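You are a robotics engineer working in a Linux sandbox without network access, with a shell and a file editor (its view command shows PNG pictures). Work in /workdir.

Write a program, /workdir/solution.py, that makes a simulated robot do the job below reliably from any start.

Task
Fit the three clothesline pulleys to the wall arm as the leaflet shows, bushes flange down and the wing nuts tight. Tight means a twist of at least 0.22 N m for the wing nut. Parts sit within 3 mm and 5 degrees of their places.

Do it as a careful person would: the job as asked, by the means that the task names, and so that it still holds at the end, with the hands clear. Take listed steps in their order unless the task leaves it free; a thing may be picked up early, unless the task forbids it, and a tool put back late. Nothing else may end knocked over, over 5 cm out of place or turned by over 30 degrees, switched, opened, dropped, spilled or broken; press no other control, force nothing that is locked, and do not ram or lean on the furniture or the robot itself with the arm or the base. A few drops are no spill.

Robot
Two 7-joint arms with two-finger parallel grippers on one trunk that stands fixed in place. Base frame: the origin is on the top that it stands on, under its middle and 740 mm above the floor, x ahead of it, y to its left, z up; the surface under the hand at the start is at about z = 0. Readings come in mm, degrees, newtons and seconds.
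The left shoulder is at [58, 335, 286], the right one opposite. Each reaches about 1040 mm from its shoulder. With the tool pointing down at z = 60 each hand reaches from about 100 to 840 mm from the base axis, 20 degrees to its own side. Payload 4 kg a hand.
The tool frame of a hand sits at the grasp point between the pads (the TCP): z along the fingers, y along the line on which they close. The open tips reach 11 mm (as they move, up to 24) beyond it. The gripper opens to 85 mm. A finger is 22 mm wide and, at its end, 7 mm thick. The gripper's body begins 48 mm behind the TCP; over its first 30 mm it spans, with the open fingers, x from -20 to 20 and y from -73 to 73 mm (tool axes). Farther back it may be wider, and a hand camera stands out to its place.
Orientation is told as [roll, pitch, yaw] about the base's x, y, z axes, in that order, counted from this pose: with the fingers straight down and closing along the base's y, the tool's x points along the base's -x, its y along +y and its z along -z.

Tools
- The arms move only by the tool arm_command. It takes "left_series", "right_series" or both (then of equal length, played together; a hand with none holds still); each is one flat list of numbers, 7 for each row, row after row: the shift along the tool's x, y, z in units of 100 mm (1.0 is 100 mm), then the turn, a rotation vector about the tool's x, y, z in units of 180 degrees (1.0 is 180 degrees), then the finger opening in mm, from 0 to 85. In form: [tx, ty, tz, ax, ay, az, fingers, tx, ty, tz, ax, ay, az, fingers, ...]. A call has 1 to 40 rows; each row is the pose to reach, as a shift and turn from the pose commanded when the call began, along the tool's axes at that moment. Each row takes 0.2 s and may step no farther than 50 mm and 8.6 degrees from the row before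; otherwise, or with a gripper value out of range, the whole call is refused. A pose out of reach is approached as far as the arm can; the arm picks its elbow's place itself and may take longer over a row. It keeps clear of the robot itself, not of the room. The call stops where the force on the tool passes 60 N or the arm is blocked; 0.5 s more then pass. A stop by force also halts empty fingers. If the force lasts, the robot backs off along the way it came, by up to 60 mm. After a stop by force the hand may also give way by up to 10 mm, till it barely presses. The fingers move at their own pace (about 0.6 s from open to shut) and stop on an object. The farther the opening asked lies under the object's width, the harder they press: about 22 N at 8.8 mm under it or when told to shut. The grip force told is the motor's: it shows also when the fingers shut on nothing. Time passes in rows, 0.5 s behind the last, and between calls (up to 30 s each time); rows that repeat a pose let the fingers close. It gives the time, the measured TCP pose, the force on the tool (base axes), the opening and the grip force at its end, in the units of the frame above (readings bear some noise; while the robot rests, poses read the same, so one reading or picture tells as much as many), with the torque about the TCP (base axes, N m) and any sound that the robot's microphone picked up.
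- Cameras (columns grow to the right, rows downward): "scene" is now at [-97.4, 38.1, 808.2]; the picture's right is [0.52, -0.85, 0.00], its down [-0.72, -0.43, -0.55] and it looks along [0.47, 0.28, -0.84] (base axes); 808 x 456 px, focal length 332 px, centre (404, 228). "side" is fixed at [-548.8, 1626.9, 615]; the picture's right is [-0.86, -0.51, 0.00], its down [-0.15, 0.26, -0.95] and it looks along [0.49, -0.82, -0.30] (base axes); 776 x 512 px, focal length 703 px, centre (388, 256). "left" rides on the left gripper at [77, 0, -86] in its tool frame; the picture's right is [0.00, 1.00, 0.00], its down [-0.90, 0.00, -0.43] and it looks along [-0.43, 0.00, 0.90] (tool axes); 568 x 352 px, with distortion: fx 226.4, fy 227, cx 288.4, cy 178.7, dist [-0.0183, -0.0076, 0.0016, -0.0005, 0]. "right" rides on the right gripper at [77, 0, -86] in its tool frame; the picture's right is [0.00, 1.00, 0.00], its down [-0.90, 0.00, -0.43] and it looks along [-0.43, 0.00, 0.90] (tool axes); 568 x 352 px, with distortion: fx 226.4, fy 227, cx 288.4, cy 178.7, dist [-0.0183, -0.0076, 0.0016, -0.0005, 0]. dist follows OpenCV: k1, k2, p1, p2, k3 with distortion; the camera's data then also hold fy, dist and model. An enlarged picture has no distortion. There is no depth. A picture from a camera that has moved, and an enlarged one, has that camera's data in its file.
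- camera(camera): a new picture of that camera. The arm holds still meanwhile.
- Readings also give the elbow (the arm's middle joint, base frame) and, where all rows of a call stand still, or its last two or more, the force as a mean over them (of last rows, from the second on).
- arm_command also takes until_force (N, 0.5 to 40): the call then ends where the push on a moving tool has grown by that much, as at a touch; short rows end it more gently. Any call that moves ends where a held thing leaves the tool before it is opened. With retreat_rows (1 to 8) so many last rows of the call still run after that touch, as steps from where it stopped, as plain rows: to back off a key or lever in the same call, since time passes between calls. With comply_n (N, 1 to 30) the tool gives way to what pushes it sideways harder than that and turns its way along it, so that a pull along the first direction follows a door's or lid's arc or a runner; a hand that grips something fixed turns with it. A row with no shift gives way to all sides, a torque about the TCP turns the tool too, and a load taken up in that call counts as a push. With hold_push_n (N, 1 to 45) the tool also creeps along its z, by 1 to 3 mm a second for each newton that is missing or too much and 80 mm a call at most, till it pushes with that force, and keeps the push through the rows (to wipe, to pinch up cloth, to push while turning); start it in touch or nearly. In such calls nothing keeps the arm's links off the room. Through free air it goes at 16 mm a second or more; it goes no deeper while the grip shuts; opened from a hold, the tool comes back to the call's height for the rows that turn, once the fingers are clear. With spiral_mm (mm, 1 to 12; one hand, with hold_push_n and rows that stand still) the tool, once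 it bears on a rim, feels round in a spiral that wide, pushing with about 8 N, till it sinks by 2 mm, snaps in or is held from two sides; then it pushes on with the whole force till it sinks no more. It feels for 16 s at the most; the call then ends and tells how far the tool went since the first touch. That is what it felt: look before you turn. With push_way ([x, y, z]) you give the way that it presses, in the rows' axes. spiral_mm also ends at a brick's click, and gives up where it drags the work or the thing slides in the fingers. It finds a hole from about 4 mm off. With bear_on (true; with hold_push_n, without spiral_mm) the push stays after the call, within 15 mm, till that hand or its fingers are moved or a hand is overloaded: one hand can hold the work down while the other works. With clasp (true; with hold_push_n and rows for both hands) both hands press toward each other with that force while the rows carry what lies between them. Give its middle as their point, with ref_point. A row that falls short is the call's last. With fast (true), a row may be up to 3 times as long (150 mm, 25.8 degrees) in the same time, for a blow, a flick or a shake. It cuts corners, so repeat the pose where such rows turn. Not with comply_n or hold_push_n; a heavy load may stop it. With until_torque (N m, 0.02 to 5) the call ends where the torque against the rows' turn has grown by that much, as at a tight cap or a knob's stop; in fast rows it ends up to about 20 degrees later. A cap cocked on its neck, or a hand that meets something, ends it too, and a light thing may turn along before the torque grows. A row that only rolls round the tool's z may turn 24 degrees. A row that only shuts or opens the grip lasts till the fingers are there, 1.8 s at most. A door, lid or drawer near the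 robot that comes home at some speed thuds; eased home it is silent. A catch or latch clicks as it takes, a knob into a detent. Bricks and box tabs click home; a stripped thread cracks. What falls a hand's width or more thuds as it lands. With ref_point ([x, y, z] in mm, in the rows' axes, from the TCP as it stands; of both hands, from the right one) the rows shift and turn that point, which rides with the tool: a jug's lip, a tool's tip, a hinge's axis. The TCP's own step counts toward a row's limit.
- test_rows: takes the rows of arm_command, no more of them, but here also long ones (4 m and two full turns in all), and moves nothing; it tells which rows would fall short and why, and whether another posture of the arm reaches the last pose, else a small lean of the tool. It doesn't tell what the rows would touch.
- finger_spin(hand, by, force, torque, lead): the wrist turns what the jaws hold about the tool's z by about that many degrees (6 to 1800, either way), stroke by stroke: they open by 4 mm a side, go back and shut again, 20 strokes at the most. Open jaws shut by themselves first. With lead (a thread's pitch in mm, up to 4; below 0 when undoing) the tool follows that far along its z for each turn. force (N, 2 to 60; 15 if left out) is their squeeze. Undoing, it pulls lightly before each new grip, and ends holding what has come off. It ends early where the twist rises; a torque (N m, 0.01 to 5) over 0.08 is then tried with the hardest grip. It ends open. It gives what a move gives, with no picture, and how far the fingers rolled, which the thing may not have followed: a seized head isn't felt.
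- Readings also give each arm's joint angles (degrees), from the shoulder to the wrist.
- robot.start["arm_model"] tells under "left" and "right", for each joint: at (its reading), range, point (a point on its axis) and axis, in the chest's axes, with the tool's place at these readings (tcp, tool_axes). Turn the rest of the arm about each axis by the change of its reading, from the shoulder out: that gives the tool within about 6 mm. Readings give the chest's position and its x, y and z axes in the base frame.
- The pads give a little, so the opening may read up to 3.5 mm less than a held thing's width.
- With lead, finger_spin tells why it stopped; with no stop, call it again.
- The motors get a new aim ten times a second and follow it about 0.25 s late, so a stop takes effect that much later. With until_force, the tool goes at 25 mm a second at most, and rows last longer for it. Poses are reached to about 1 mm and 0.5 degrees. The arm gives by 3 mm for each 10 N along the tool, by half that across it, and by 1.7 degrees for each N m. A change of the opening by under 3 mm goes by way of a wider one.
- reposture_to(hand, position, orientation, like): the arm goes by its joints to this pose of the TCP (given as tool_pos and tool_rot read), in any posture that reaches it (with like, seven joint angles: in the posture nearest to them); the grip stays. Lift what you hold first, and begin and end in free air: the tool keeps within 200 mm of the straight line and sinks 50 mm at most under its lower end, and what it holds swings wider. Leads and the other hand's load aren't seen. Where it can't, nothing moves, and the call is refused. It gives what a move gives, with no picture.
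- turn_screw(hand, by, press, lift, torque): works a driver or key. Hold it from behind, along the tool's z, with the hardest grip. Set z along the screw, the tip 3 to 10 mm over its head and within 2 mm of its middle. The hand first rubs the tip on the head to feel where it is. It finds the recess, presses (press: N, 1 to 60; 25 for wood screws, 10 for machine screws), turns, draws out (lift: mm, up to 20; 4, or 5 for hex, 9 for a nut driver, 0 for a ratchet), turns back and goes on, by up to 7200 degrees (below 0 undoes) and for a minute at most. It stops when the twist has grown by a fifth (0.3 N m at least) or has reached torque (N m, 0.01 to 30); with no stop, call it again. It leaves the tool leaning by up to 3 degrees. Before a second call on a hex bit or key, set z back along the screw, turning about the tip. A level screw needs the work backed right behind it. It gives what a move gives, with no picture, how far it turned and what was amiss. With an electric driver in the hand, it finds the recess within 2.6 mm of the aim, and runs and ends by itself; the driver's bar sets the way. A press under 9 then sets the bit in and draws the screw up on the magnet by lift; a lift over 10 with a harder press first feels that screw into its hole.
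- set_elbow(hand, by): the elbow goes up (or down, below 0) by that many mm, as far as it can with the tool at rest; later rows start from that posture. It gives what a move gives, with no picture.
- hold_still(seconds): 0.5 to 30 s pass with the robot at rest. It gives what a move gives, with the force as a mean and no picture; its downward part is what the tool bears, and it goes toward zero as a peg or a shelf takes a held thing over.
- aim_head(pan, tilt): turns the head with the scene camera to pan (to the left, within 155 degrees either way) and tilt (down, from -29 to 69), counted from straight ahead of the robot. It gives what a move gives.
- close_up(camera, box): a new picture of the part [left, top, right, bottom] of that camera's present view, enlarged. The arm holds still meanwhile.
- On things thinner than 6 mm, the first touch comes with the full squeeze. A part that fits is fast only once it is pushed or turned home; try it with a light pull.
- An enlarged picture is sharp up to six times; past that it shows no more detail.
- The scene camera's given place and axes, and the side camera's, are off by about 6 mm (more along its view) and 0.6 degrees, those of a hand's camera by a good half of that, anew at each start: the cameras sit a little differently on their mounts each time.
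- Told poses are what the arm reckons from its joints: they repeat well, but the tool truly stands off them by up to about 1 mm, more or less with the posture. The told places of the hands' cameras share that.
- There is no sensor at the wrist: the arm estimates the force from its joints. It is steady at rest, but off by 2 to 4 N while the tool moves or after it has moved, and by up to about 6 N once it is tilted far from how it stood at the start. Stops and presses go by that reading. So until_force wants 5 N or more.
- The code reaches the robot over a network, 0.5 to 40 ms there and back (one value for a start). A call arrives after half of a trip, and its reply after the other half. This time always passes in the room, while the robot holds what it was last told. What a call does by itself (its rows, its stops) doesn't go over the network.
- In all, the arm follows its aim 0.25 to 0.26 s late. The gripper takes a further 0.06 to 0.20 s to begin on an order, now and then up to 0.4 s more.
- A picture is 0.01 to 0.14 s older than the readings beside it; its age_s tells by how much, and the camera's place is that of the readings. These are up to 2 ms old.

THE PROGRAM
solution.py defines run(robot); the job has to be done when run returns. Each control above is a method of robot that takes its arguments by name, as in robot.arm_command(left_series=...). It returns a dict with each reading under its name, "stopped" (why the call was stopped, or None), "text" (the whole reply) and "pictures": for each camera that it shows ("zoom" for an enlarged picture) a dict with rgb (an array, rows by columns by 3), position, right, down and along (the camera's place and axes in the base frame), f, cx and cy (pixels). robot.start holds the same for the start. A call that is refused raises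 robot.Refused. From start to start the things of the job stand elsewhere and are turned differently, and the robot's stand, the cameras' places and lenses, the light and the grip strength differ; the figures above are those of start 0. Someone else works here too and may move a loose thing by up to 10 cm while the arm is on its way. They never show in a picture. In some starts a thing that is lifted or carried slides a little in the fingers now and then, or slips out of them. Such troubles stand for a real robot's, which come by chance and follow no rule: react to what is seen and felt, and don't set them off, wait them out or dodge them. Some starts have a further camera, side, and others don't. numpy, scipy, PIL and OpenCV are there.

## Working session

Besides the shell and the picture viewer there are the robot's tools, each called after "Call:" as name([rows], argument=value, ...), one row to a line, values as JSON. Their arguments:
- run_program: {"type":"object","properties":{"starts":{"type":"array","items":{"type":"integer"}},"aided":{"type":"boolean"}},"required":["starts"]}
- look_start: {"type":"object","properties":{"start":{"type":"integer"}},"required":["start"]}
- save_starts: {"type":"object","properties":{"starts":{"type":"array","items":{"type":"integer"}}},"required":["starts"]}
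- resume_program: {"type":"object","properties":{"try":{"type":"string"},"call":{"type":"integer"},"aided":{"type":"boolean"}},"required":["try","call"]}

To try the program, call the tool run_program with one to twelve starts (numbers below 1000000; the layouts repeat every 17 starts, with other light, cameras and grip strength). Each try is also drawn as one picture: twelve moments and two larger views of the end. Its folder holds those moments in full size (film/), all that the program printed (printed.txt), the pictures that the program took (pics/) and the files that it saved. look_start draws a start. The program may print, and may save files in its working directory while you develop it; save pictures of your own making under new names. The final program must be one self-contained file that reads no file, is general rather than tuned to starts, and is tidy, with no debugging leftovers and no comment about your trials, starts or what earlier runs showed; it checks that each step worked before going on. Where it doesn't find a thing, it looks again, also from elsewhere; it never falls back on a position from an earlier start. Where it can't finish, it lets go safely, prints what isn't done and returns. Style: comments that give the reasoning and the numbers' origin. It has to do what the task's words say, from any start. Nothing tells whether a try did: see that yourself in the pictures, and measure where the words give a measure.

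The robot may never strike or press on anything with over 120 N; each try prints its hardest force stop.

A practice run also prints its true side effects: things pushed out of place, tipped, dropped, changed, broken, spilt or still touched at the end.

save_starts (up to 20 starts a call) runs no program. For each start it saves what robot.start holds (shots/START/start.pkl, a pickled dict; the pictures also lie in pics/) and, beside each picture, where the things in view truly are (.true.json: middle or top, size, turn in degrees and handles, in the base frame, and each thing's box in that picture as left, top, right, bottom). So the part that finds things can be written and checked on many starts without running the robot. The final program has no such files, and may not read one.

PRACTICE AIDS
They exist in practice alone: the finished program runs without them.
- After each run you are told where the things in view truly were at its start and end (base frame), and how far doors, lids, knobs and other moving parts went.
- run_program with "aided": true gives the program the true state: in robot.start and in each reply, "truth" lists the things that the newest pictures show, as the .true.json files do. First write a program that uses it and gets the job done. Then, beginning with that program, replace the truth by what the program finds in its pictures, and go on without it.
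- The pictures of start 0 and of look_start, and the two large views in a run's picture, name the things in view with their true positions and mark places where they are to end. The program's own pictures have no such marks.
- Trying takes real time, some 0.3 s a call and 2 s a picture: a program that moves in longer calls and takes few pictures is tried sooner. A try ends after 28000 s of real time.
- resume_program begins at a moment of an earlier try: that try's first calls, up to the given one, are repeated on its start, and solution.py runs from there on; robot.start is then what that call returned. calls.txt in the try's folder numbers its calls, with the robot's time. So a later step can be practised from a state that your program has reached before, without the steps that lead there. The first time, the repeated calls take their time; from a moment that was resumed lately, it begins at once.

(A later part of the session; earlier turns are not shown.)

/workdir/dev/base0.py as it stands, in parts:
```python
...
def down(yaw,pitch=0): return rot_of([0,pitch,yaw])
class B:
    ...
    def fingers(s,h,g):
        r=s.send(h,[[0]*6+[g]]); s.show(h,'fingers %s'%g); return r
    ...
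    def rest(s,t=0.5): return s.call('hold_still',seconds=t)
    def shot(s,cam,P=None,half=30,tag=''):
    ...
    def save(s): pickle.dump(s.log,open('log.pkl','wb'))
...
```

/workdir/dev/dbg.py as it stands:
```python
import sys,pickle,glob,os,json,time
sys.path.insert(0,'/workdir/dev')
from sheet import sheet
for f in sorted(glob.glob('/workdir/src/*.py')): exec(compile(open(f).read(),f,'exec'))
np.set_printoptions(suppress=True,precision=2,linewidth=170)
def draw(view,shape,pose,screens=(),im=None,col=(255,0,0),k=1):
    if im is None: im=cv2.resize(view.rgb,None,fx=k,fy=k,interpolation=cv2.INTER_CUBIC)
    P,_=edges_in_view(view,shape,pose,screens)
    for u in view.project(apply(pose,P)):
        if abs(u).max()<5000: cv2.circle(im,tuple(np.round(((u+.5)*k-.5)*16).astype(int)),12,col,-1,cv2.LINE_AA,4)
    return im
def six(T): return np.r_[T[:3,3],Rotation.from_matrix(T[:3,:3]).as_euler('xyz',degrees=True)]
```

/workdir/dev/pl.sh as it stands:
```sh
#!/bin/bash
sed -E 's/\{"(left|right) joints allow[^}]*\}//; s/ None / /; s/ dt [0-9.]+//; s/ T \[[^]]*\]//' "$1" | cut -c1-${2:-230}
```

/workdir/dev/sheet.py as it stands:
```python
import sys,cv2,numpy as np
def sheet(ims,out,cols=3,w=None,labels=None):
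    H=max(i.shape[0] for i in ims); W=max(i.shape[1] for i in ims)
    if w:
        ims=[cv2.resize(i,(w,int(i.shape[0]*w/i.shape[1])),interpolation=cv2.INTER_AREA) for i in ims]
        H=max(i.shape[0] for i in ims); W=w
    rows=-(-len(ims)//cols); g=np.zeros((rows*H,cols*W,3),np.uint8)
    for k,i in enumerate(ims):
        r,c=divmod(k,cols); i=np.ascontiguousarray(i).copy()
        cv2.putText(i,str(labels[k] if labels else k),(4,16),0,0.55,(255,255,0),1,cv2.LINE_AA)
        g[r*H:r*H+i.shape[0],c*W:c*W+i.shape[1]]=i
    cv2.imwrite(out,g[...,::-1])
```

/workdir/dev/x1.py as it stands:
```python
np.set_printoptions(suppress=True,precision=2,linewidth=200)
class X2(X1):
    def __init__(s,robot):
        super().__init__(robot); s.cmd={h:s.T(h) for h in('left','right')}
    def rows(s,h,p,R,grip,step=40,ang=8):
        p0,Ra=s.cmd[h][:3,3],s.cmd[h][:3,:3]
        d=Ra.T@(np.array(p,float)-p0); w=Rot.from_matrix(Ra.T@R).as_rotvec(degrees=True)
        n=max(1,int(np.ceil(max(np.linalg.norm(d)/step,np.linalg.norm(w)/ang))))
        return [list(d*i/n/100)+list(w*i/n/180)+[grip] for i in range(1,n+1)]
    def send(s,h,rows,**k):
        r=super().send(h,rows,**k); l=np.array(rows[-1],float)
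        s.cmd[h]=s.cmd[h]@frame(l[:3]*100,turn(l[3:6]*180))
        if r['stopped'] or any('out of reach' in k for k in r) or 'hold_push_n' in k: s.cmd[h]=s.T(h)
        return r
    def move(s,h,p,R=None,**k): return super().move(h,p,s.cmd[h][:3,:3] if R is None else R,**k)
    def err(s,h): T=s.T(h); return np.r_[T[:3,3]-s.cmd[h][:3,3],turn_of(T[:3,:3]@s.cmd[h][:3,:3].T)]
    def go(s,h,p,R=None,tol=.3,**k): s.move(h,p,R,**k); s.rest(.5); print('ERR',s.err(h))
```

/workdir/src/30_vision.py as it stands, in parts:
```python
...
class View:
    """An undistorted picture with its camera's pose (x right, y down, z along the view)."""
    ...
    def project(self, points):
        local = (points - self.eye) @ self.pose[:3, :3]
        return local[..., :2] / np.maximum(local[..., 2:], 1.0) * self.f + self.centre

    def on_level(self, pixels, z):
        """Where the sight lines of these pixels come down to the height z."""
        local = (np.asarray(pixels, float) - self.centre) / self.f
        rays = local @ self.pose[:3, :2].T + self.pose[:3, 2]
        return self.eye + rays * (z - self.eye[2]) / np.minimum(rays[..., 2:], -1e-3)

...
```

```bash
cd /workdir; sed -E 's/\{"(left|right) joints allow[^}]*\}//; s/ None / /; s/stopped in row ([0-9]+) \(right hand\): ([^;]*);.*dt/STOP\1 \2 dt/' runs/010_start0/printed.txt | cut -c1-250
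```

```text
move [349.  128.2  78.3] | t 246.8 [348.2, 128.6, 77.4] [-0.1, 0.0, -169.7] F [-0.5, -1.5, 0.3] T [0.14, -0.04, -0.03] op 52.4 0.1 q [62.8, 44.8, 8.9, 84.4, -8.1, 51.3, -41.1]  dt 1.3
roll -180 | t 250.3 [348.9, 128.2, 78.0] [0.2, -0.1, 10.3] F [0.8, 0.3, -0.8] T [-0.03, 0.14, -0.01] op 52.4 0.0 q [36.9, 51.2, -38.3, 83.3, 35.0, 57.4, 106.5]  dt 3.5
fingers 0 | t 251.9 [348.8, 128.3, 78.0] [0.2, -0.1, 10.2] F [0.7, 0.7, -1.2] T [-0.07, 0.2, -0.04] op 40.5 22.5 q [37.0, 51.3, -38.3, 83.2, 35.0, 57.5, 106.5]  dt 2.5
move [349.  128.2  77.7] | t 252.7 [348.8, 128.3, 78.0] [0.2, -0.2, 10.2] F [0.1, 0.5, 0.7] T [-0.13, 0.17, -0.03] op 40.5 21.6 q [37.0, 51.3, -38.3, 83.2, 35.0, 57.5, 106.5]  dt 1.5
roll 180 | t 256.2 [348.8, 128.3, 77.1] [-0.3, 0.0, -169.8] F [0.3, 1.3, 0.1] T [-0.16, -0.08, -0.06] op 40.5 21.7 q [61.6, 44.7, 7.0, 84.5, -6.5, 51.0, -42.3]  dt 6.4
fingers 52 | t 257.1 [348.8, 128.2, 77.0] [-0.3, 0.0, -169.8] F [0.0, -0.6, -0.3] T [0.09, -0.04, -0.06] op 52.4 0.0 q [61.6, 44.7, 6.9, 84.5, -6.5, 51.0, -42.3]  dt 1.3
roll -180 | t 260.3 [348.8, 128.9, 77.3] [0.3, 0.0, 10.5] F [0.5, -0.4, 0.2] T [-0.03, 0.1, -0.02] op 52.4 0.1 q [34.6, 53.1, -43.5, 83.1, 39.6, 59.4, 103.7]  dt 3.0
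fingers 0 | t 261.4 [348.9, 128.4, 77.0] [0.2, 0.0, 10.1] F [1.3, 0.6, -1.3] T [-0.14, 0.19, -0.04] op 40.5 21.8 q [34.7, 53.1, -43.3, 83.0, 39.4, 59.5, 103.3]  dt 2.5
move [349.  128.2  77. ] | t 262.1 [348.9, 128.4, 77.0] [0.2, 0.0, 10.1] F [1.3, 0.7, -1.1] T [-0.13, 0.18, -0.04] op 40.5 21.6 q [34.7, 53.1, -43.3, 83.0, 39.4, 59.5, 103.3]  dt 1.5
roll 180 | t 266.1 [348.8, 128.3, 76.3] [-0.4, 0.0, -169.8] F [1.6, -1.8, -0.7] T [0.15, 0.2, -0.02] op 40.5 21.5 q [72.4, 46.5, 26.0, 85.1, -23.7, 53.6, -29.1]  dt 7.0
fingers 52 | t 267.5 [348.8, 128.3, 76.3] [-0.4, 0.0, -169.8] F [1.1, -1.0, 0.5] T [0.09, 0.11, 0.04] op 52.4 0.1 q [72.3, 46.5, 25.9, 85.1, -23.6, 53.6, -29.1]  dt 1.6
roll -180 | t 270.6 [348.4, 128.5, 77.2] [0.5, -0.1, 10.5] F [1.7, -0.8, 0.5] T [0.11, 0.23, -0.05] op 52.4 0.1 q [27.5, 61.7, -62.5, 83.0, 56.4, 69.3, 93.1]  dt 2.3
fingers 0 | t 271.6 [348.3, 128.3, 76.8] [0.4, 0.1, 10.1] F [0.5, -1.4, -1.0] T [0.21, 0.11, -0.05] op 40.5 21.6 q [27.6, 61.7, -62.3, 82.9, 56.1, 69.3, 92.9]  dt 1.7
move [349.  128.2  76.4] | t 272.3 [348.3, 128.3, 76.8] [0.4, 0.1, 10.1] F [0.5, -2.0, 1.5] T [0.2, 0.15, -0.06] op 40.5 21.6 q [27.6, 61.7, -62.3, 82.9, 56.1, 69.4, 92.9]  dt 1.5
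roll 180 | t 275.9 [347.7, 127.8, 75.5] [-0.3, -0.3, -169.9] F [-1.7, -2.7, 1.2] T [0.2, 0.08, 0.01] op 40.5 21.8 q [91.0, 61.2, 67.8, 86.0, -58.5, 73.0, -5.6]  dt 7.5
fingers 52 | t 276.8 [348.6, 128.1, 75.4] [-0.3, -0.2, -170.0] F [1.0, -0.4, 0.1] T [0.04, 0.09, 0.03] op 52.4 0.1 q [90.9, 61.2, 67.7, 85.8, -58.4, 72.9, -5.7]  dt 1.5
roll -180 | t 280.3 [348.4, 128.2, 76.5] [0.3, -0.1, 10.3] F [1.8, 0.5, -1.2] T [-0.17, 0.26, 0.08] op 52.4 0.1 q [74.6, 47.2, 30.0, 85.2, -26.8, 54.6, 153.3]  dt 2.3
fingers 0 | t 281.4 [348.3, 127.8, 76.1] [0.2, -0.1, 10.2] F [1.5, -0.2, -0.5] T [-0.11, 0.22, 0.17] op 40.5 21.8 q [74.7, 47.2, 30.0, 85.3, -26.8, 54.5, 153.3]  dt 1.8
move [349.  128.2  75.8] | t 282.1 [348.3, 127.8, 76.1] [0.2, -0.1, 10.2] F [1.2, -0.8, 1.4] T [-0.11, 0.25, 0.17] op 40.5 21.4 q [74.6, 47.2, 29.9, 85.3, -26.8, 54.5, 153.2]  dt 1.5
roll 180 | t 285.6 [347.1, 128.2, 75.2] [-0.3, -0.3, -170.0] F [-2.4, 0.0, 0.2] T [0.01, 0.08, 0.0] op 40.5 22.0 q [91.0, 61.2, 67.7, 85.9, -58.5, 72.9, -5.7]  dt 7.3
fingers 52 | t 286.6 [348.7, 127.8, 75.0] [-0.3, -0.3, -170.0] F [1.2, -0.7, 0.2] T [0.04, 0.19, -0.03] op 52.4 0.1 q [90.8, 61.2, 67.7, 85.8, -58.5, 73.0, -5.7]  dt 0.9
roll -180 | t 290.1 [348.4, 128.5, 75.9] [0.2, 0.0, 10.6] F [2.1, -1.5, -0.7] T [0.09, 0.31, 0.05] op 52.4 0.1 q [74.7, 47.3, 30.1, 85.1, -27.0, 54.8, 153.7]  dt 3.3
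fingers 0 | t 291.6 [348.6, 128.5, 75.6] [0.2, 0.0, 10.2] F [1.2, 0.2, -0.6] T [-0.08, 0.19, 0.05] op 40.5 21.7 q [74.7, 47.4, 30.1, 85.0, -27.1, 54.8, 153.4]  dt 2.7
move [349.  128.2  75.2] | t 292.3 [348.6, 128.5, 75.5] [0.2, 0.0, 10.2] F [0.7, -0.6, 1.5] T [-0.05, 0.18, 0.03] op 40.5 22.4 q [74.7, 47.4, 30.1, 85.0, -27.0, 54.7, 153.4]  dt 2.2
roll 180 | t 295.8 [348.0, 128.5, 74.8] [-0.3, -0.2, -170.2] F [-0.1, -1.5, 0.0] T [-0.08, 0.27, -0.01] op 40.5 21.1 q [91.2, 61.6, 68.3, 85.8, -59.0, 73.3, -5.8]  dt 8.2
fingers 52 | t 296.7 [348.8, 128.4, 75.0] [-0.3, -0.2, -169.8] F [1.9, -0.6, -0.4] T [0.03, 0.32, 0.02] op 52.4 0.1 q [91.0, 61.6, 68.2, 85.7, -58.9, 73.3, -5.4]  dt 1.4
roll -180 | t 300.2 [348.8, 128.0, 74.7] [0.1, 0.0, 10.5] F [1.2, 0.2, -0.9] T [-0.06, 0.2, -0.02] op 52.4 0.0 q [75.0, 47.5, 30.7, 85.2, -27.6, 54.8, 154.0]  dt 3.5
fingers 0 | t 301.9 [348.5, 128.2, 75.0] [0.1, 0.0, 10.1] F [0.8, -1.1, 0.8] T [0.01, 0.24, -0.09] op 40.5 22.1 q [75.1, 47.5, 30.8, 85.1, -27.6, 54.9, 153.6]  dt 2.7
move [349.  128.2  74.6] | t 302.6 [348.5, 128.2, 75.0] [0.1, 0.0, 10.1] F [0.3, -1.4, 2.8] T [-0.01, 0.23, -0.09] op 40.5 21.7 q [75.1, 47.5, 30.8, 85.1, -27.6, 54.8, 153.6]  dt 1.3
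roll 180 | t 304.1 [348.5, 128.4, 74.3] [0.1, 0.2, -33.6] F [0.6, 0.8, 1.0] T [-0.13, 0.1, -0.2] op 40.5 21.4 q [80.2, 50.1, 41.0, 85.4, -36.5, 58.3, 116.5] STOP5 the torque grew by the amount asked dt 3.6
rest | t 305.1 [348.5, 128.4, 74.3] [0.1, 0.2, -33.4] F [0.6, 0.4, 0.4] T [-0.12, 0.1, -0.11] op 40.5 21.9 q [80.2, 50.1, 40.9, 85.4, -36.5, 58.2, 116.7] {} dt 1.6
roll 4 | t 306.8 [348.2, 128.6, 74.3] [0.1, 0.2, -36.8] F [-0.1, -0.8, -1.8] T [0.07, 0.18, 0.12] op 40.5 21.8 q [80.5, 50.3, 41.5, 85.4, -37.0, 58.5, 113.6]  dt 3.1
rest | t 307.8 [348.2, 128.6, 74.3] [0.1, 0.2, -36.9] F [-0.4, -0.5, -1.8] T [0.07, 0.19, 0.06] op 40.5 22.0 q [80.5, 50.3, 41.5, 85.4, -37.0, 58.5, 113.5] {} dt 1.9
roll 4 | t 308.7 [348.6, 127.6, 74.3] [-0.1, 0.2, -40.7] F [-1.4, -2.7, -3.8] T [-0.05, -0.01, 0.22] op 40.5 21.8 q [80.7, 50.5, 42.2, 85.4, -37.5, 58.9, 110.2]  dt 2.8
rest | t 309.7 [349.0, 127.7, 74.3] [-0.1, 0.2, -40.9] F [-0.5, -1.3, -2.7] T [-0.13, 0.12, 0.14] op 40.5 21.8 q [80.7, 50.5, 42.2, 85.3, -37.5, 59.0, 110.0] {} dt 2.2
roll 4 | t 310.9 [348.7, 127.9, 74.5] [0.1, 0.4, -44.9] F [1.5, -1.1, -2.6] T [-0.07, 0.31, 0.09] op 40.5 21.9 q [81.7, 51.0, 44.1, 85.6, -39.4, 59.5, 107.3]  dt 2.0
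rest | t 311.9 [348.7, 127.9, 74.5] [0.1, 0.3, -45.0] F [0.6, -1.0, -1.1] T [-0.04, 0.15, -0.03] op 40.5 22.2 q [81.7, 51.1, 44.3, 85.6, -39.4, 59.6, 107.2] {} dt 1.8
roll 4 | t 312.8 [348.6, 127.8, 74.9] [0.1, 0.3, -49.2] F [2.1, -0.7, -0.5] T [-0.04, 0.37, 0.1] op 40.5 21.8 q [82.1, 51.3, 45.0, 85.6, -40.0, 59.9, 103.5]  dt 1.9
rest | t 313.8 [348.6, 127.8, 74.9] [0.1, 0.3, -49.2] F [1.9, -0.3, -0.8] T [-0.07, 0.37, 0.05] op 40.5 22.2 q [82.1, 51.3, 45.0, 85.6, -40.0, 59.9, 103.5] {} dt 1.5
roll 4 | t 314.7 [348.6, 127.7, 75.2] [0.0, 0.3, -53.2] F [0.8, -0.4, -0.7] T [-0.09, 0.22, -0.06] op 40.1 21.9 q [82.4, 51.5, 45.7, 85.6, -40.5, 60.2, 99.9]  dt 1.8
rest | t 315.7 [348.6, 127.7, 75.2] [0.0, 0.3, -53.2] F [1.0, -0.2, -0.7] T [-0.12, 0.26, -0.08] op 40.1 21.8 q [82.4, 51.4, 45.7, 85.6, -40.5, 60.2, 99.9] {} dt 1.6
roll 4 | t 317.4 [348.7, 127.5, 75.4] [0.0, 0.3, -57.5] F [1.7, -3.8, 1.4] T [0.14, 0.33, -0.13] op 39.1 22.1 q [82.8, 51.7, 46.5, 85.6, -41.1, 60.6, 95.9]  dt 2.9
rest | t 318.4 [348.7, 127.5, 75.4] [0.0, 0.3, -57.5] F [1.5, -3.5, 1.5] T [0.1, 0.3, -0.13] op 39.1 22.0 q [82.8, 51.7, 46.5, 85.6, -41.1, 60.6, 95.9] {} dt 1.9
roll 4 | t 319.4 [348.0, 128.3, 75.4] [0.1, 0.3, -61.3] F [0.6, -2.0, 2.1] T [0.04, 0.2, -0.16] op 38.8 21.1 q [83.3, 51.9, 47.1, 85.7, -41.6, 60.7, 92.4]  dt 1.7
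rest | t 320.4 [348.0, 128.3, 75.4] [0.1, 0.3, -61.3] F [0.9, -2.2, 2.9] T [0.09, 0.22, -0.16] op 38.4 22.0 q [83.3, 51.9, 47.1, 85.7, -41.6, 60.7, 92.4] {} dt 1.7
roll 4 | t 321.3 [348.1, 128.1, 75.2] [0.1, 0.3, -65.6] F [-0.3, -1.1, 2.5] T [-0.1, 0.09, -0.09] op 37.6 21.6 q [83.6, 52.2, 47.8, 85.7, -42.3, 61.0, 88.6]  dt 1.8
rest | t 322.3 [348.1, 128.1, 75.2] [0.1, 0.3, -65.6] F [-0.6, -0.8, 3.0] T [-0.11, 0.06, -0.11] op 37.6 21.9 q [83.6, 52.2, 47.9, 85.7, -42.3, 61.0, 88.6] {} dt 2.1
fingers 55 | t 323.2 [348.9, 128.4, 74.4] [0.1, 0.2, -65.1] F [0.5, -0.5, -0.1] T [-0.1, 0.13, 0.02] op 55.3 0.0 q [83.4, 52.2, 47.7, 85.6, -42.2, 61.0, 89.0]  dt 1.4
rest | t 324.2 [348.9, 128.5, 74.7] [0.1, 0.3, -65.1] F [0.7, 0.2, -0.8] T [-0.18, 0.13, -0.01] op 55.3 0.1 q [83.4, 52.2, 47.7, 85.6, -42.2, 60.9, 89.0] {} dt 0.9
```

```bash
cd /workdir; tail -2 runs/010_start0/calls.txt; cat > dev/e9.py <<'E'
def run(robot):
    b=X2(robot); h='right'
    def show(h,tag=''):
        r=b.r; print(tag,r['time_s'],r[h+'_tool_pos'],r[h+'_tool_rot'],'F',r[h+'_ft_force'],'T',r[h+'_torque'],'op',r[h+'_opening'],(r['stopped'] or '')[:60])
    b.show=show
    def roll(a,step=24,**k):
        n=int(np.ceil(abs(a)/step)); g=b.grip[h]
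        b.send(h,[[0,0,0,0,0,a*i/n/180,g] for i in range(1,n+1)],**k); b.show(h,'roll %s'%a)
    def look():
        b.shot(h,[349,128,60],30,'nut'); print([t for t in b.r['truth'] if t['name'] in('wing nut','wall arm') and abs(t['centre'][1]-140)<30])
    b.move(h,[348.5,128.5,73],down(53),grip=55); look()
    b.fingers(h,0); b.move(h,[348.5,128.5,69])
    roll(20,5)
    for i in range(14):
        roll(3,3)
        if b.r[h+'_torque'][2]>.9: break
        if i%4==3: look()
    look()
    b.fingers(h,55); b.rest(); b.show(h,'rest')
    look()
    b.save()
E
cat src/[123]0*.py dev/base0.py dev/x0.py dev/x1.py dev/e9.py > solution.py
```

```text
195 324.2 s hold_still
196 324.3 s close_up
```

Call:
resume_program(try="010_start0", call=195, aided=true)

```text
start 0: the program ran to its end; ended at 344 s after 26 calls; force stops 0; side effects: none; picture: runs/011_start0/film.png
truly, at the start (base frame, mm): wall arm middle [347.0, 150.0, 40.0], turned -85.0 degrees; flanged bush middle [230.0, 282.0, 12.0], turned 63.0 degrees; pulley sheave middle [348.0, 453.0, 9.0], turned -9.0 degrees; line guard middle [187.0, -103.0, 18.0], turned 0.0 degrees; flanged bush middle [142.0, 301.0, 12.0], turned 128.0 degrees; pulley sheave middle [193.0, 619.0, 9.0], turned 165.0 degrees; line guard middle [596.0, -91.0, 18.0], turned -62.0 degrees; flanged bush middle [507.0, 620.0, 12.0], turned 145.0 degrees; pulley sheave middle [386.0, 561.0, 9.0], turned -45.0 degrees; line guard middle [273.0, -241.0, 18.0], turned 129.0 degrees; wing nut middle [195.0, -216.0, 11.0], turned 161.0 degrees; wing nut middle [457.0, -3.0, 11.0], turned 179.0 degrees; wing nut middle [418.0, -70.0, 11.0], turned -129.0 degrees; leaflet middle [616.0, 226.0, 133.0], turned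 -91.0 degrees
truly, at the end (base frame, mm): wall arm middle [346.0, 151.0, 40.0], turned -87.0 degrees; flanged bush middle [230.0, 282.0, 12.0], turned 63.0 degrees; pulley sheave middle [348.0, 129.0, 28.0], turned -12.0 degrees; line guard middle [347.0, 129.0, 27.0], turned -87.0 degrees; flanged bush middle [142.0, 301.0, 12.0], turned 128.0 degrees; pulley sheave middle [193.0, 619.0, 9.0], turned 165.0 degrees; line guard middle [596.0, -91.0, 18.0], turned -62.0 degrees; pulley sheave middle [386.0, 561.0, 9.0], turned -45.0 degrees; line guard middle [273.0, -241.0, 18.0], turned 129.0 degrees; wing nut middle [195.0, -216.0, 11.0], turned 161.0 degrees; wing nut middle [457.0, -3.0, 11.0], turned 179.0 degrees; wing nut middle [347.0, 129.0, 56.0], turned -153.0 degrees; leaflet middle [616.0, 226.0, 133.0], turned -91.0 degrees
80.0], 'yaw': -87.0, 'tilt': 0, 'foot_top_z': [0.0, 80.0]}, {'name': 'wing nut', 'centre': [348.0, 129.0, 56.0], 'size': [41.0, 19.0, 22.0], 'yaw': -130.0, 'tilt': 0, 'foot_top_z': [45.0, 67.0]}]
roll 3 335.0 [348.5, 129.2, 73.1] [0.1, 0.0, 18.8] F [-1.2, -0.5, 5.3] T [0.09, -0.09, 0.44] op 16.7 
roll 3 335.7 [348.5, 129.2, 73.1] [0.1, 0.0, 15.8] F [0.5, -1.5, 5.8] T [0.25, 0.11, 0.43] op 16.7 
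roll 3 336.4 [348.4, 129.2, 73.1] [0.0, -0.2, 12.8] F [-0.3, 0.1, 5.1] T [-0.17, 0.07, 0.39] op 17.3 
roll 3 337.1 [348.4, 129.1, 73.1] [0.0, 0.0, 10.1] F [-0.2, 0.0, 6.6] T [0.07, 0.03, 0.43] op 17.3 
[{'name': 'wall arm', 'centre': [347.0, 151.0, 40.0], 'size': [325.0, 90.0, 80.0], 'yaw': -87.0, 'tilt': 0, 'foot_top_z': [0.0, 80.0]}, {'name': 'wing nut', 'centre': [348.0, 129.0, 56.0], 'size': [41.0, 19.0, 22.0], 'yaw': -140.0, 'tilt': 0, 'foot_top_z': [45.0, 67.0]}]
roll 3 337.9 [348.4, 129.0, 73.0] [0.0, -0.2, 7.2] F [1.2, -2.5, 6.4] T [0.06, 0.2, 0.44] op 17.3 
roll 3 338.6 [348.4, 129.0, 73.0] [0.1, -0.1, 4.2] F [-2.1, 0.4, 5.9] T [-0.14, -0.08, 0.58] op 17.7 
roll 3 339.3 [348.4, 128.9, 72.9] [0.1, -0.1, 1.3] F [0.6, -0.4, 6.0] T [0.02, 0.33, 0.68] op 18.1 
roll 3 340.0 [348.4, 129.0, 72.9] [0.0, 0.0, -1.5] F [1.8, -0.5, 6.5] T [-0.07, 0.23, 0.79] op 18.1 
[{'name': 'wall arm', 'centre': [347.0, 151.0, 40.0], 'size': [325.0, 90.0, 80.0], 'yaw': -87.0, 'tilt': 0, 'foot_top_z': [0.0, 80.0]}, {'name': 'wing nut', 'centre': [348.0, 129.0, 56.0], 'size': [41.0, 19.0, 22.0], 'yaw': -149.0, 'tilt': 0, 'foot_top_z': [45.0, 66.0]}]
roll 3 340.8 [348.5, 129.0, 72.8] [0.1, 0.0, -4.4] F [1.1, -0.5, 7.0] T [0.01, 0.24, 0.89] op 18.8 
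roll 3 341.5 [348.7, 129.1, 72.7] [0.0, -0.2, -7.4] F [0.9, -1.4, 5.5] T [0.01, 0.15, 0.87] op 19.9 
[{'name': 'wall arm', 'centre': [347.0, 151.0, 40.0], 'size': [325.0, 90.0, 80.0], 'yaw': -87.0, 'tilt': 0, 'foot_top_z': [0.0, 80.0]}, {'name': 'wing nut', 'centre': [348.0, 129.0, 56.0], 'size': [41.0, 19.0, 22.0], 'yaw': -152.0, 'tilt': 0, 'foot_top_z': [45.0, 66.0]}]
fingers 55 343.1 [348.4, 129.0, 72.6] [-0.1, -0.2, -7.4] F [0.2, -1.2, -1.9] T [0.13, 0.0, -0.08] op 54.7 
rest 344.1 [348.4, 129.1, 72.7] [-0.1, -0.2, -7.4] F [0.3, -1.3, -1.5] T [0.15, 0.03, -0.07] op 54.7 
[{'name': 'wall arm', 'centre': [346.0, 151.0, 40.0], 'size': [325.0, 90.0, 80.0], 'yaw': -87.0, 'tilt': 0, 'foot_top_z': [0.0, 80.0]}, {'name': 'wing nut', 'centre': [347.0, 129.0, 56.0], 'size': [41.0, 19.0, 22.0], 'yaw': -153.0, 'tilt': 0, 'foot_top_z': [45.0, 66.0]}]
```

```bash
cd /workdir; cut -c1-420 runs/011_start0/printed.txt
```

```text
move [348.5 128.5  73. ] 327.8 [348.0, 128.1, 72.8] [-0.1, 0.1, 53.0] F [0.9, -1.7, -1.2] T [0.11, 0.24, -0.03] op 55.3 
[{'name': 'wall arm', 'centre': [346.0, 151.0, 40.0], 'size': [325.0, 90.0, 80.0], 'yaw': -87.0, 'tilt': 0, 'foot_top_z': [0.0, 80.0]}, {'name': 'wing nut', 'centre': [348.0, 129.0, 56.0], 'size': [41.0, 19.0, 22.0], 'yaw': -127.0, 'tilt': 0, 'foot_top_z': [45.0, 67.0]}]
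fingers 0 329.3 [347.7, 128.4, 72.8] [-0.1, 0.1, 53.0] F [0.0, -1.2, -1.1] T [0.07, 0.18, -0.01] op 17.3 
move [348.5 128.5  69. ] 330.0 [347.7, 128.4, 72.8] [-0.1, 0.0, 52.9] F [-1.5, -3.2, 5.8] T [-0.03, 0.2, 0.04] op 17.3 
roll 20 331.4 [348.9, 129.4, 73.2] [0.2, 0.1, 33.1] F [-1.3, -0.3, 5.2] T [0.04, 0.01, -0.09] op 16.0 
roll 3 332.1 [349.1, 129.5, 73.2] [0.1, -0.3, 30.2] F [-0.4, -0.7, 5.3] T [0.06, 0.09, 0.03] op 15.6 
roll 3 332.8 [348.8, 129.3, 73.1] [0.1, -0.3, 27.2] F [-0.5, 0.1, 4.4] T [-0.17, 0.0, 0.15] op 16.0 
roll 3 333.5 [348.8, 129.3, 73.2] [0.1, 0.1, 24.4] F [0.8, -1.0, 5.0] T [0.01, 0.32, 0.24] op 16.3 
roll 3 334.2 [348.5, 129.2, 73.1] [0.1, -0.2, 21.7] F [-0.6, -1.9, 5.9] T [0.09, 0.19, 0.35] op 16.7 
[{'name': 'wall arm', 'centre': [347.0, 151.0, 40.0], 'size': [325.0, 90.0, 80.0], 'yaw': -87.0, 'tilt': 0, 'foot_top_z': [0.0, 80.0]}, {'name': 'wing nut', 'centre': [348.0, 129.0, 56.0], 'size': [41.0, 19.0, 22.0], 'yaw': -130.0, 'tilt': 0, 'foot_top_z': [45.0, 67.0]}]
roll 3 335.0 [348.5, 129.2, 73.1] [0.1, 0.0, 18.8] F [-1.2, -0.5, 5.3] T [0.09, -0.09, 0.44] op 16.7 
roll 3 335.7 [348.5, 129.2, 73.1] [0.1, 0.0, 15.8] F [0.5, -1.5, 5.8] T [0.25, 0.11, 0.43] op 16.7 
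roll 3 336.4 [348.4, 129.2, 73.1] [0.0, -0.2, 12.8] F [-0.3, 0.1, 5.1] T [-0.17, 0.07, 0.39] op 17.3 
roll 3 337.1 [348.4, 129.1, 73.1] [0.0, 0.0, 10.1] F [-0.2, 0.0, 6.6] T [0.07, 0.03, 0.43] op 17.3 
[{'name': 'wall arm', 'centre': [347.0, 151.0, 40.0], 'size': [325.0, 90.0, 80.0], 'yaw': -87.0, 'tilt': 0, 'foot_top_z': [0.0, 80.0]}, {'name': 'wing nut', 'centre': [348.0, 129.0, 56.0], 'size': [41.0, 19.0, 22.0], 'yaw': -140.0, 'tilt': 0, 'foot_top_z': [45.0, 67.0]}]
roll 3 337.9 [348.4, 129.0, 73.0] [0.0, -0.2, 7.2] F [1.2, -2.5, 6.4] T [0.06, 0.2, 0.44] op 17.3 
roll 3 338.6 [348.4, 129.0, 73.0] [0.1, -0.1, 4.2] F [-2.1, 0.4, 5.9] T [-0.14, -0.08, 0.58] op 17.7 
roll 3 339.3 [348.4, 128.9, 72.9] [0.1, -0.1, 1.3] F [0.6, -0.4, 6.0] T [0.02, 0.33, 0.68] op 18.1 
roll 3 340.0 [348.4, 129.0, 72.9] [0.0, 0.0, -1.5] F [1.8, -0.5, 6.5] T [-0.07, 0.23, 0.79] op 18.1 
[{'name': 'wall arm', 'centre': [347.0, 151.0, 40.0], 'size': [325.0, 90.0, 80.0], 'yaw': -87.0, 'tilt': 0, 'foot_top_z': [0.0, 80.0]}, {'name': 'wing nut', 'centre': [348.0, 129.0, 56.0], 'size': [41.0, 19.0, 22.0], 'yaw': -149.0, 'tilt': 0, 'foot_top_z': [45.0, 66.0]}]
roll 3 340.8 [348.5, 129.0, 72.8] [0.1, 0.0, -4.4] F [1.1, -0.5, 7.0] T [0.01, 0.24, 0.89] op 18.8 
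roll 3 341.5 [348.7, 129.1, 72.7] [0.0, -0.2, -7.4] F [0.9, -1.4, 5.5] T [0.01, 0.15, 0.87] op 19.9 
[{'name': 'wall arm', 'centre': [347.0, 151.0, 40.0], 'size': [325.0, 90.0, 80.0], 'yaw': -87.0, 'tilt': 0, 'foot_top_z': [0.0, 80.0]}, {'name': 'wing nut', 'centre': [348.0, 129.0, 56.0], 'size': [41.0, 19.0, 22.0], 'yaw': -152.0, 'tilt': 0, 'foot_top_z': [45.0, 66.0]}]
fingers 55 343.1 [348.4, 129.0, 72.6] [-0.1, -0.2, -7.4] F [0.2, -1.2, -1.9] T [0.13, 0.0, -0.08] op 54.7 
rest 344.1 [348.4, 129.1, 72.7] [-0.1, -0.2, -7.4] F [0.3, -1.3, -1.5] T [0.15, 0.03, -0.07] op 54.7 
[{'name': 'wall arm', 'centre': [346.0, 151.0, 40.0], 'size': [325.0, 90.0, 80.0], 'yaw': -87.0, 'tilt': 0, 'foot_top_z': [0.0, 80.0]}, {'name': 'wing nut', 'centre': [347.0, 129.0, 56.0], 'size': [41.0, 19.0, 22.0], 'yaw': -153.0, 'tilt': 0, 'foot_top_z': [45.0, 66.0]}]
```

```bash
cd /workdir; python3 - <<'E'
import sys,pickle,json,numpy as np
sys.path.insert(0,'dev')
from sheet import sheet
ims=[];lab=[]
for k in range(17):
    s=pickle.load(open(f'shots/{k}/start.pkl','rb')); 
    T=json.load(open(f'shots/{k}/pics/000_scene.true.json'))['things']
    L=[t for t in T if t['name']=='leaflet'][0]; W=[t for t in T if t['name']=='wall arm'][0]
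    a=np.radians(W['yaw']); st=[np.array(W['centre'][:2])+(22.5+d)*np.array([np.cos(a),np.sin(a)]) for d in(-105,0,105)]
    print(k,'leaf',L['centre'][:2],L['yaw'],'arm',W['centre'][:2],W['yaw'],'dL',[int(np.hypot(*(p-[60,330]))) for p in st],'dR',[int(np.hypot(*(p-[60,-330]))) for p in st],s['head pan, tilt'],s['left_tool_pos'],s['right_tool_pos'])
    if k in(1,2,4,5,7,9,11,13,15): ims.append(s['pictures']['scene']['rgb']); lab.append(k)
sheet(ims,'tmp/a.png',3,w=520,labels=lab)
E
```

```text
0 leaf [616.0, 226.0] -91.0 arm [347.0, 150.0] -85.0 dL [296, 352, 427] dR [627, 541, 462] [31.3, 56.9] [494.1, 228.2, 309.3] [505.2, -200.1, 255.3]
1 leaf [590.0, 256.0] -86.0 arm [317.0, 191.0] -91.0 dL [264, 303, 368] dR [656, 560, 468] [15.3, 58.5] [417.1, 194.2, 319.9] [494.0, -226.5, 254.3]
2 leaf [586.0, 149.0] -87.0 arm [304.0, 167.0] -89.0 dL [255, 306, 380] dR [628, 533, 444] [14.6, 58.3] [399.8, 227.0, 323.6] [450.9, -89.5, 272.1]
3 leaf [620.0, 108.0] -90.0 arm [228.0, 127.0] -5.0 dL [213, 279, 364] dR [472, 493, 534] [10.0, 68.2] [438.4, 138.1, 312.8] [468.0, -277.5, 270.3]
4 leaf [508.0, -84.0] -135.0 arm [330.0, 335.0] 131.0 dL [329, 256, 212] dR [684, 728, 783] [13.8, 65.6] [410.8, 472.9, 334.1] [371.3, 60.4, 254.7]
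5 leaf [552.0, 110.0] -84.0 arm [186.0, 176.0] 172.0 dL [265, 183, 136] dR [536, 519, 523] [29.4, 66.4] [433.2, 154.8, 354.0] [489.1, -237.3, 318.6]
6 leaf [587.0, 166.0] -84.0 arm [381.0, 145.0] -87.0 dL [332, 383, 452] dR [641, 555, 477] [4.8, 62.0] [443.2, 121.8, 317.6] [488.7, -239.5, 322.5]
7 leaf [619.0, 250.0] -90.0 arm [335.0, 270.0] -2.0 dL [200, 303, 407] dR [632, 668, 718] [29.7, 62.8] [432.3, 329.2, 308.1] [456.2, -58.2, 260.9]
8 leaf [619.0, 200.0] -90.0 arm [327.0, 61.0] -88.0 dL [323, 395, 480] dR [542, 455, 378] [11.6, 58.7] [380.4, 259.3, 329.6] [363.2, -98.1, 354.4]
9 leaf [569.0, 150.0] -90.0 arm [285.0, 180.0] -91.0 dL [236, 283, 355] dR [634, 536, 442] [26.5, 67.8] [502.8, 375.3, 271.5] [366.1, -88.1, 360.7]
10 leaf [605.0, 301.0] -89.0 arm [325.0, 285.0] 178.0 dL [350, 246, 143] dR [703, 661, 634] [16.7, 61.5] [473.0, 267.7, 262.9] [500.6, -212.6, 298.4]
11 leaf [591.0, 77.0] -93.0 arm [375.0, 105.0] 102.0 dL [451, 370, 305] dR [485, 552, 629] [12.5, 61.9] [427.3, 169.0, 258.9] [424.4, -177.4, 292.4]
12 leaf [619.0, 200.0] -90.0 arm [228.0, 118.0] 17.0 dL [252, 279, 338] dR [433, 492, 565] [26.1, 60.9] [436.2, 146.0, 275.3] [425.3, -174.9, 302.7]
13 leaf [569.0, 100.0] -90.0 arm [283.0, 130.0] -89.0 dL [250, 315, 397] dR [585, 491, 401] [21.6, 65.0] [443.2, 122.6, 260.8] [481.3, -252.4, 323.1]
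14 leaf [569.0, 150.0] -90.0 arm [173.0, 121.0] -88.0 dL [167, 257, 356] dR [544, 443, 344] [20.5, 68.8] [414.9, 198.0, 264.2] [429.3, -163.6, 303.4]
15 leaf [607.0, 93.0] -90.0 arm [179.0, 195.0] -169.0 dL [232, 169, 159] dR [576, 529, 500] [8.7, 62.7] [434.6, 150.2, 258.5] [476.1, -262.7, 264.2]
16 leaf [622.0, 241.0] -90.0 arm [337.0, 263.0] -178.0 dL [365, 263, 165] dR [695, 644, 607] [24.6, 61.9] [409.0, 440.2, 276.2] [375.9, 15.2, 257.4]
```

View /workdir/tmp/a.png

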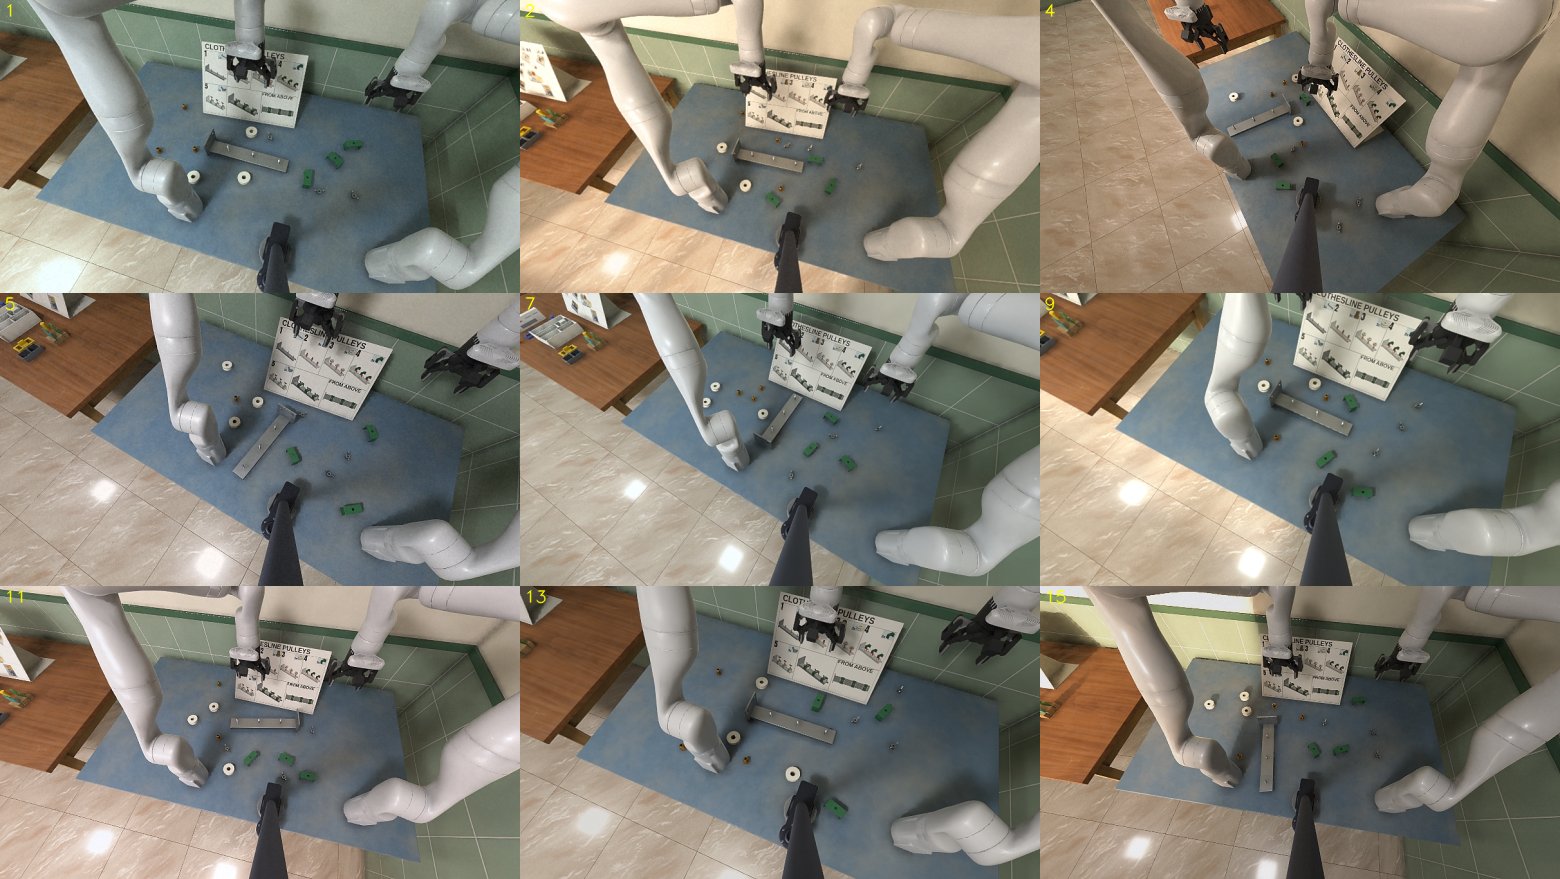

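```bash
cd /workdir; cat > dev/t6.py <<'E'
exec(open('/workdir/dev/dbg.py').read())
ims=[]
for k in range(17):
    s=pickle.load(open(f'shots/{k}/start.pkl','rb')); v=View(s['pictures']['scene'])
    c=cv2.GaussianBlur(v.rgb.astype(np.float32),(0,0),1.5)+4
    br=np.log(c[...,2]/c[...,0]); bg=np.log(c[...,2]/c[...,1])
    m=((br>.1)&(bg>0.0)).astype(np.uint8); m=cv2.morphologyEx(m,cv2.MORPH_OPEN,np.ones((5,5)))
    n,lab,st,_=cv2.connectedComponentsWithStats(m); big=1+st[1:,4].argmax()
    px=np.argwhere(lab==big)[:,::-1]; P=v.on_level(px,0)[:,:2]
    r=cv2.minAreaRect(P.astype(np.float32)); print(k,np.round(r[0]),np.round(r[1]),round(r[2],1),np.round(cv2.boxPoints(r)).tolist(),'br',np.percentile(br[lab==big],[5,50,95]),'bg',np.percentile(bg[lab==big],[5,50,95]))
    im=v.rgb.copy(); im[lab==big]=(im[lab==big]*.5+[0,0,127]).astype(np.uint8); cv2.polylines(im,[v.project(np.c_[cv2.boxPoints(r),np.zeros(4)]).astype(np.int32)],True,(255,0,0),2); ims.append(im)
sheet(ims[:16],'tmp/a.png',4,w=380)
E
python3 dev/t6.py
```

```text
0 [ 478. -241.] [615. 589.] 57.2 [[64.0, -340.0], [559.0, -659.0], [892.0, -141.0], [397.0, 178.0]] br [0.11 0.15 0.19] bg [0.02 0.05 0.07]
1 [317. 190.] [1381.  843.] 89.5 [[-111.0, -497.0], [732.0, -504.0], [744.0, 876.0], [-99.0, 884.0]] br [0.14 0.24 0.35] bg [0.02 0.07 0.11]
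2 [ -1. 187.] [215. 191.] 23.9 [[-138.0, 231.0], [-60.0, 56.0], [136.0, 143.0], [58.0, 318.0]] br [0.11 0.13 0.15] bg [0.02 0.03 0.04]
3 [ 28. 162.] [217. 170.] 89.2 [[-59.0, 54.0], [111.0, 52.0], [114.0, 269.0], [-56.0, 271.0]] br [0.11 0.13 0.15] bg [0.02 0.03 0.04]
4 [ 265. -370.] [181. 212.] 16.2 [[149.0, -293.0], [208.0, -497.0], [382.0, -446.0], [323.0, -243.0]] br [0.11 0.13 0.15] bg [0.01 0.02 0.03]
5 [212. 153.] [ 926. 1398.] 0.4 [[-255.0, 849.0], [-246.0, -549.0], [680.0, -543.0], [671.0, 855.0]] br [0.13 0.23 0.34] bg [0.04 0.1  0.15]
6 [280. 162.] [1415.  917.] 89.5 [[-185.0, -541.0], [732.0, -549.0], [745.0, 865.0], [-172.0, 874.0]] br [0.13 0.23 0.33] bg [0.06 0.11 0.16]
7 [264. 262.] [1015. 1418.] 0.4 [[-249.0, 968.0], [-239.0, -450.0], [776.0, -443.0], [766.0, 975.0]] br [0.12 0.22 0.32] bg [0.02 0.07 0.12]
8 [310. 202.] [ 854. 1398.] 0.0 [[-118.0, 901.0], [-117.0, -497.0], [737.0, -496.0], [736.0, 901.0]] br [0.13 0.24 0.34] bg [0.03 0.09 0.14]
9 [301. 142.] [ 796. 1397.] 0.4 [[-102.0, 837.0], [-92.0, -560.0], [704.0, -554.0], [693.0, 843.0]] br [0.12 0.2  0.26] bg [0.01 0.05 0.08]
10 [276. 212.] [1414.  913.] 89.5 [[-187.0, -491.0], [727.0, -499.0], [739.0, 915.0], [-174.0, 923.0]] br [0.11 0.19 0.28] bg [0.02 0.06 0.11]
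11 [329. 139.] [ 796. 1402.] 0.7 [[-78.0, 835.0], [-61.0, -567.0], [736.0, -557.0], [718.0, 845.0]] br [0.11 0.19 0.26] bg [0.05 0.09 0.13]
12 [ 65. 443.] [260. 643.] 0.4 [[-66.0, 764.0], [-62.0, 121.0], [197.0, 122.0], [193.0, 766.0]] br [0.11 0.15 0.18] bg [0.01 0.03 0.05]
13 [292. 101.] [ 803. 1403.] 0.0 [[-110.0, 803.0], [-109.0, -601.0], [694.0, -600.0], [693.0, 803.0]] br [0.11 0.2  0.28] bg [0.03 0.07 0.11]
14 [391. 160.] [1400.  601.] 89.8 [[88.0, -539.0], [689.0, -540.0], [693.0, 859.0], [92.0, 861.0]] br [0.11 0.19 0.26] bg [0.02 0.06 0.09]
15 [300. -11.] [ 631. 1346.] 24.4 [[-266.0, 472.0], [291.0, -754.0], [865.0, -493.0], [309.0, 733.0]] br [0.11 0.19 0.25] bg [0.03 0.06 0.1 ]
16 [327. 252.] [1397.  799.] 90.0 [[-72.0, -447.0], [727.0, -447.0], [727.0, 951.0], [-72.0, 951.0]] br [0.11 0.19 0.26] bg [0.02 0.06 0.1 ]
```

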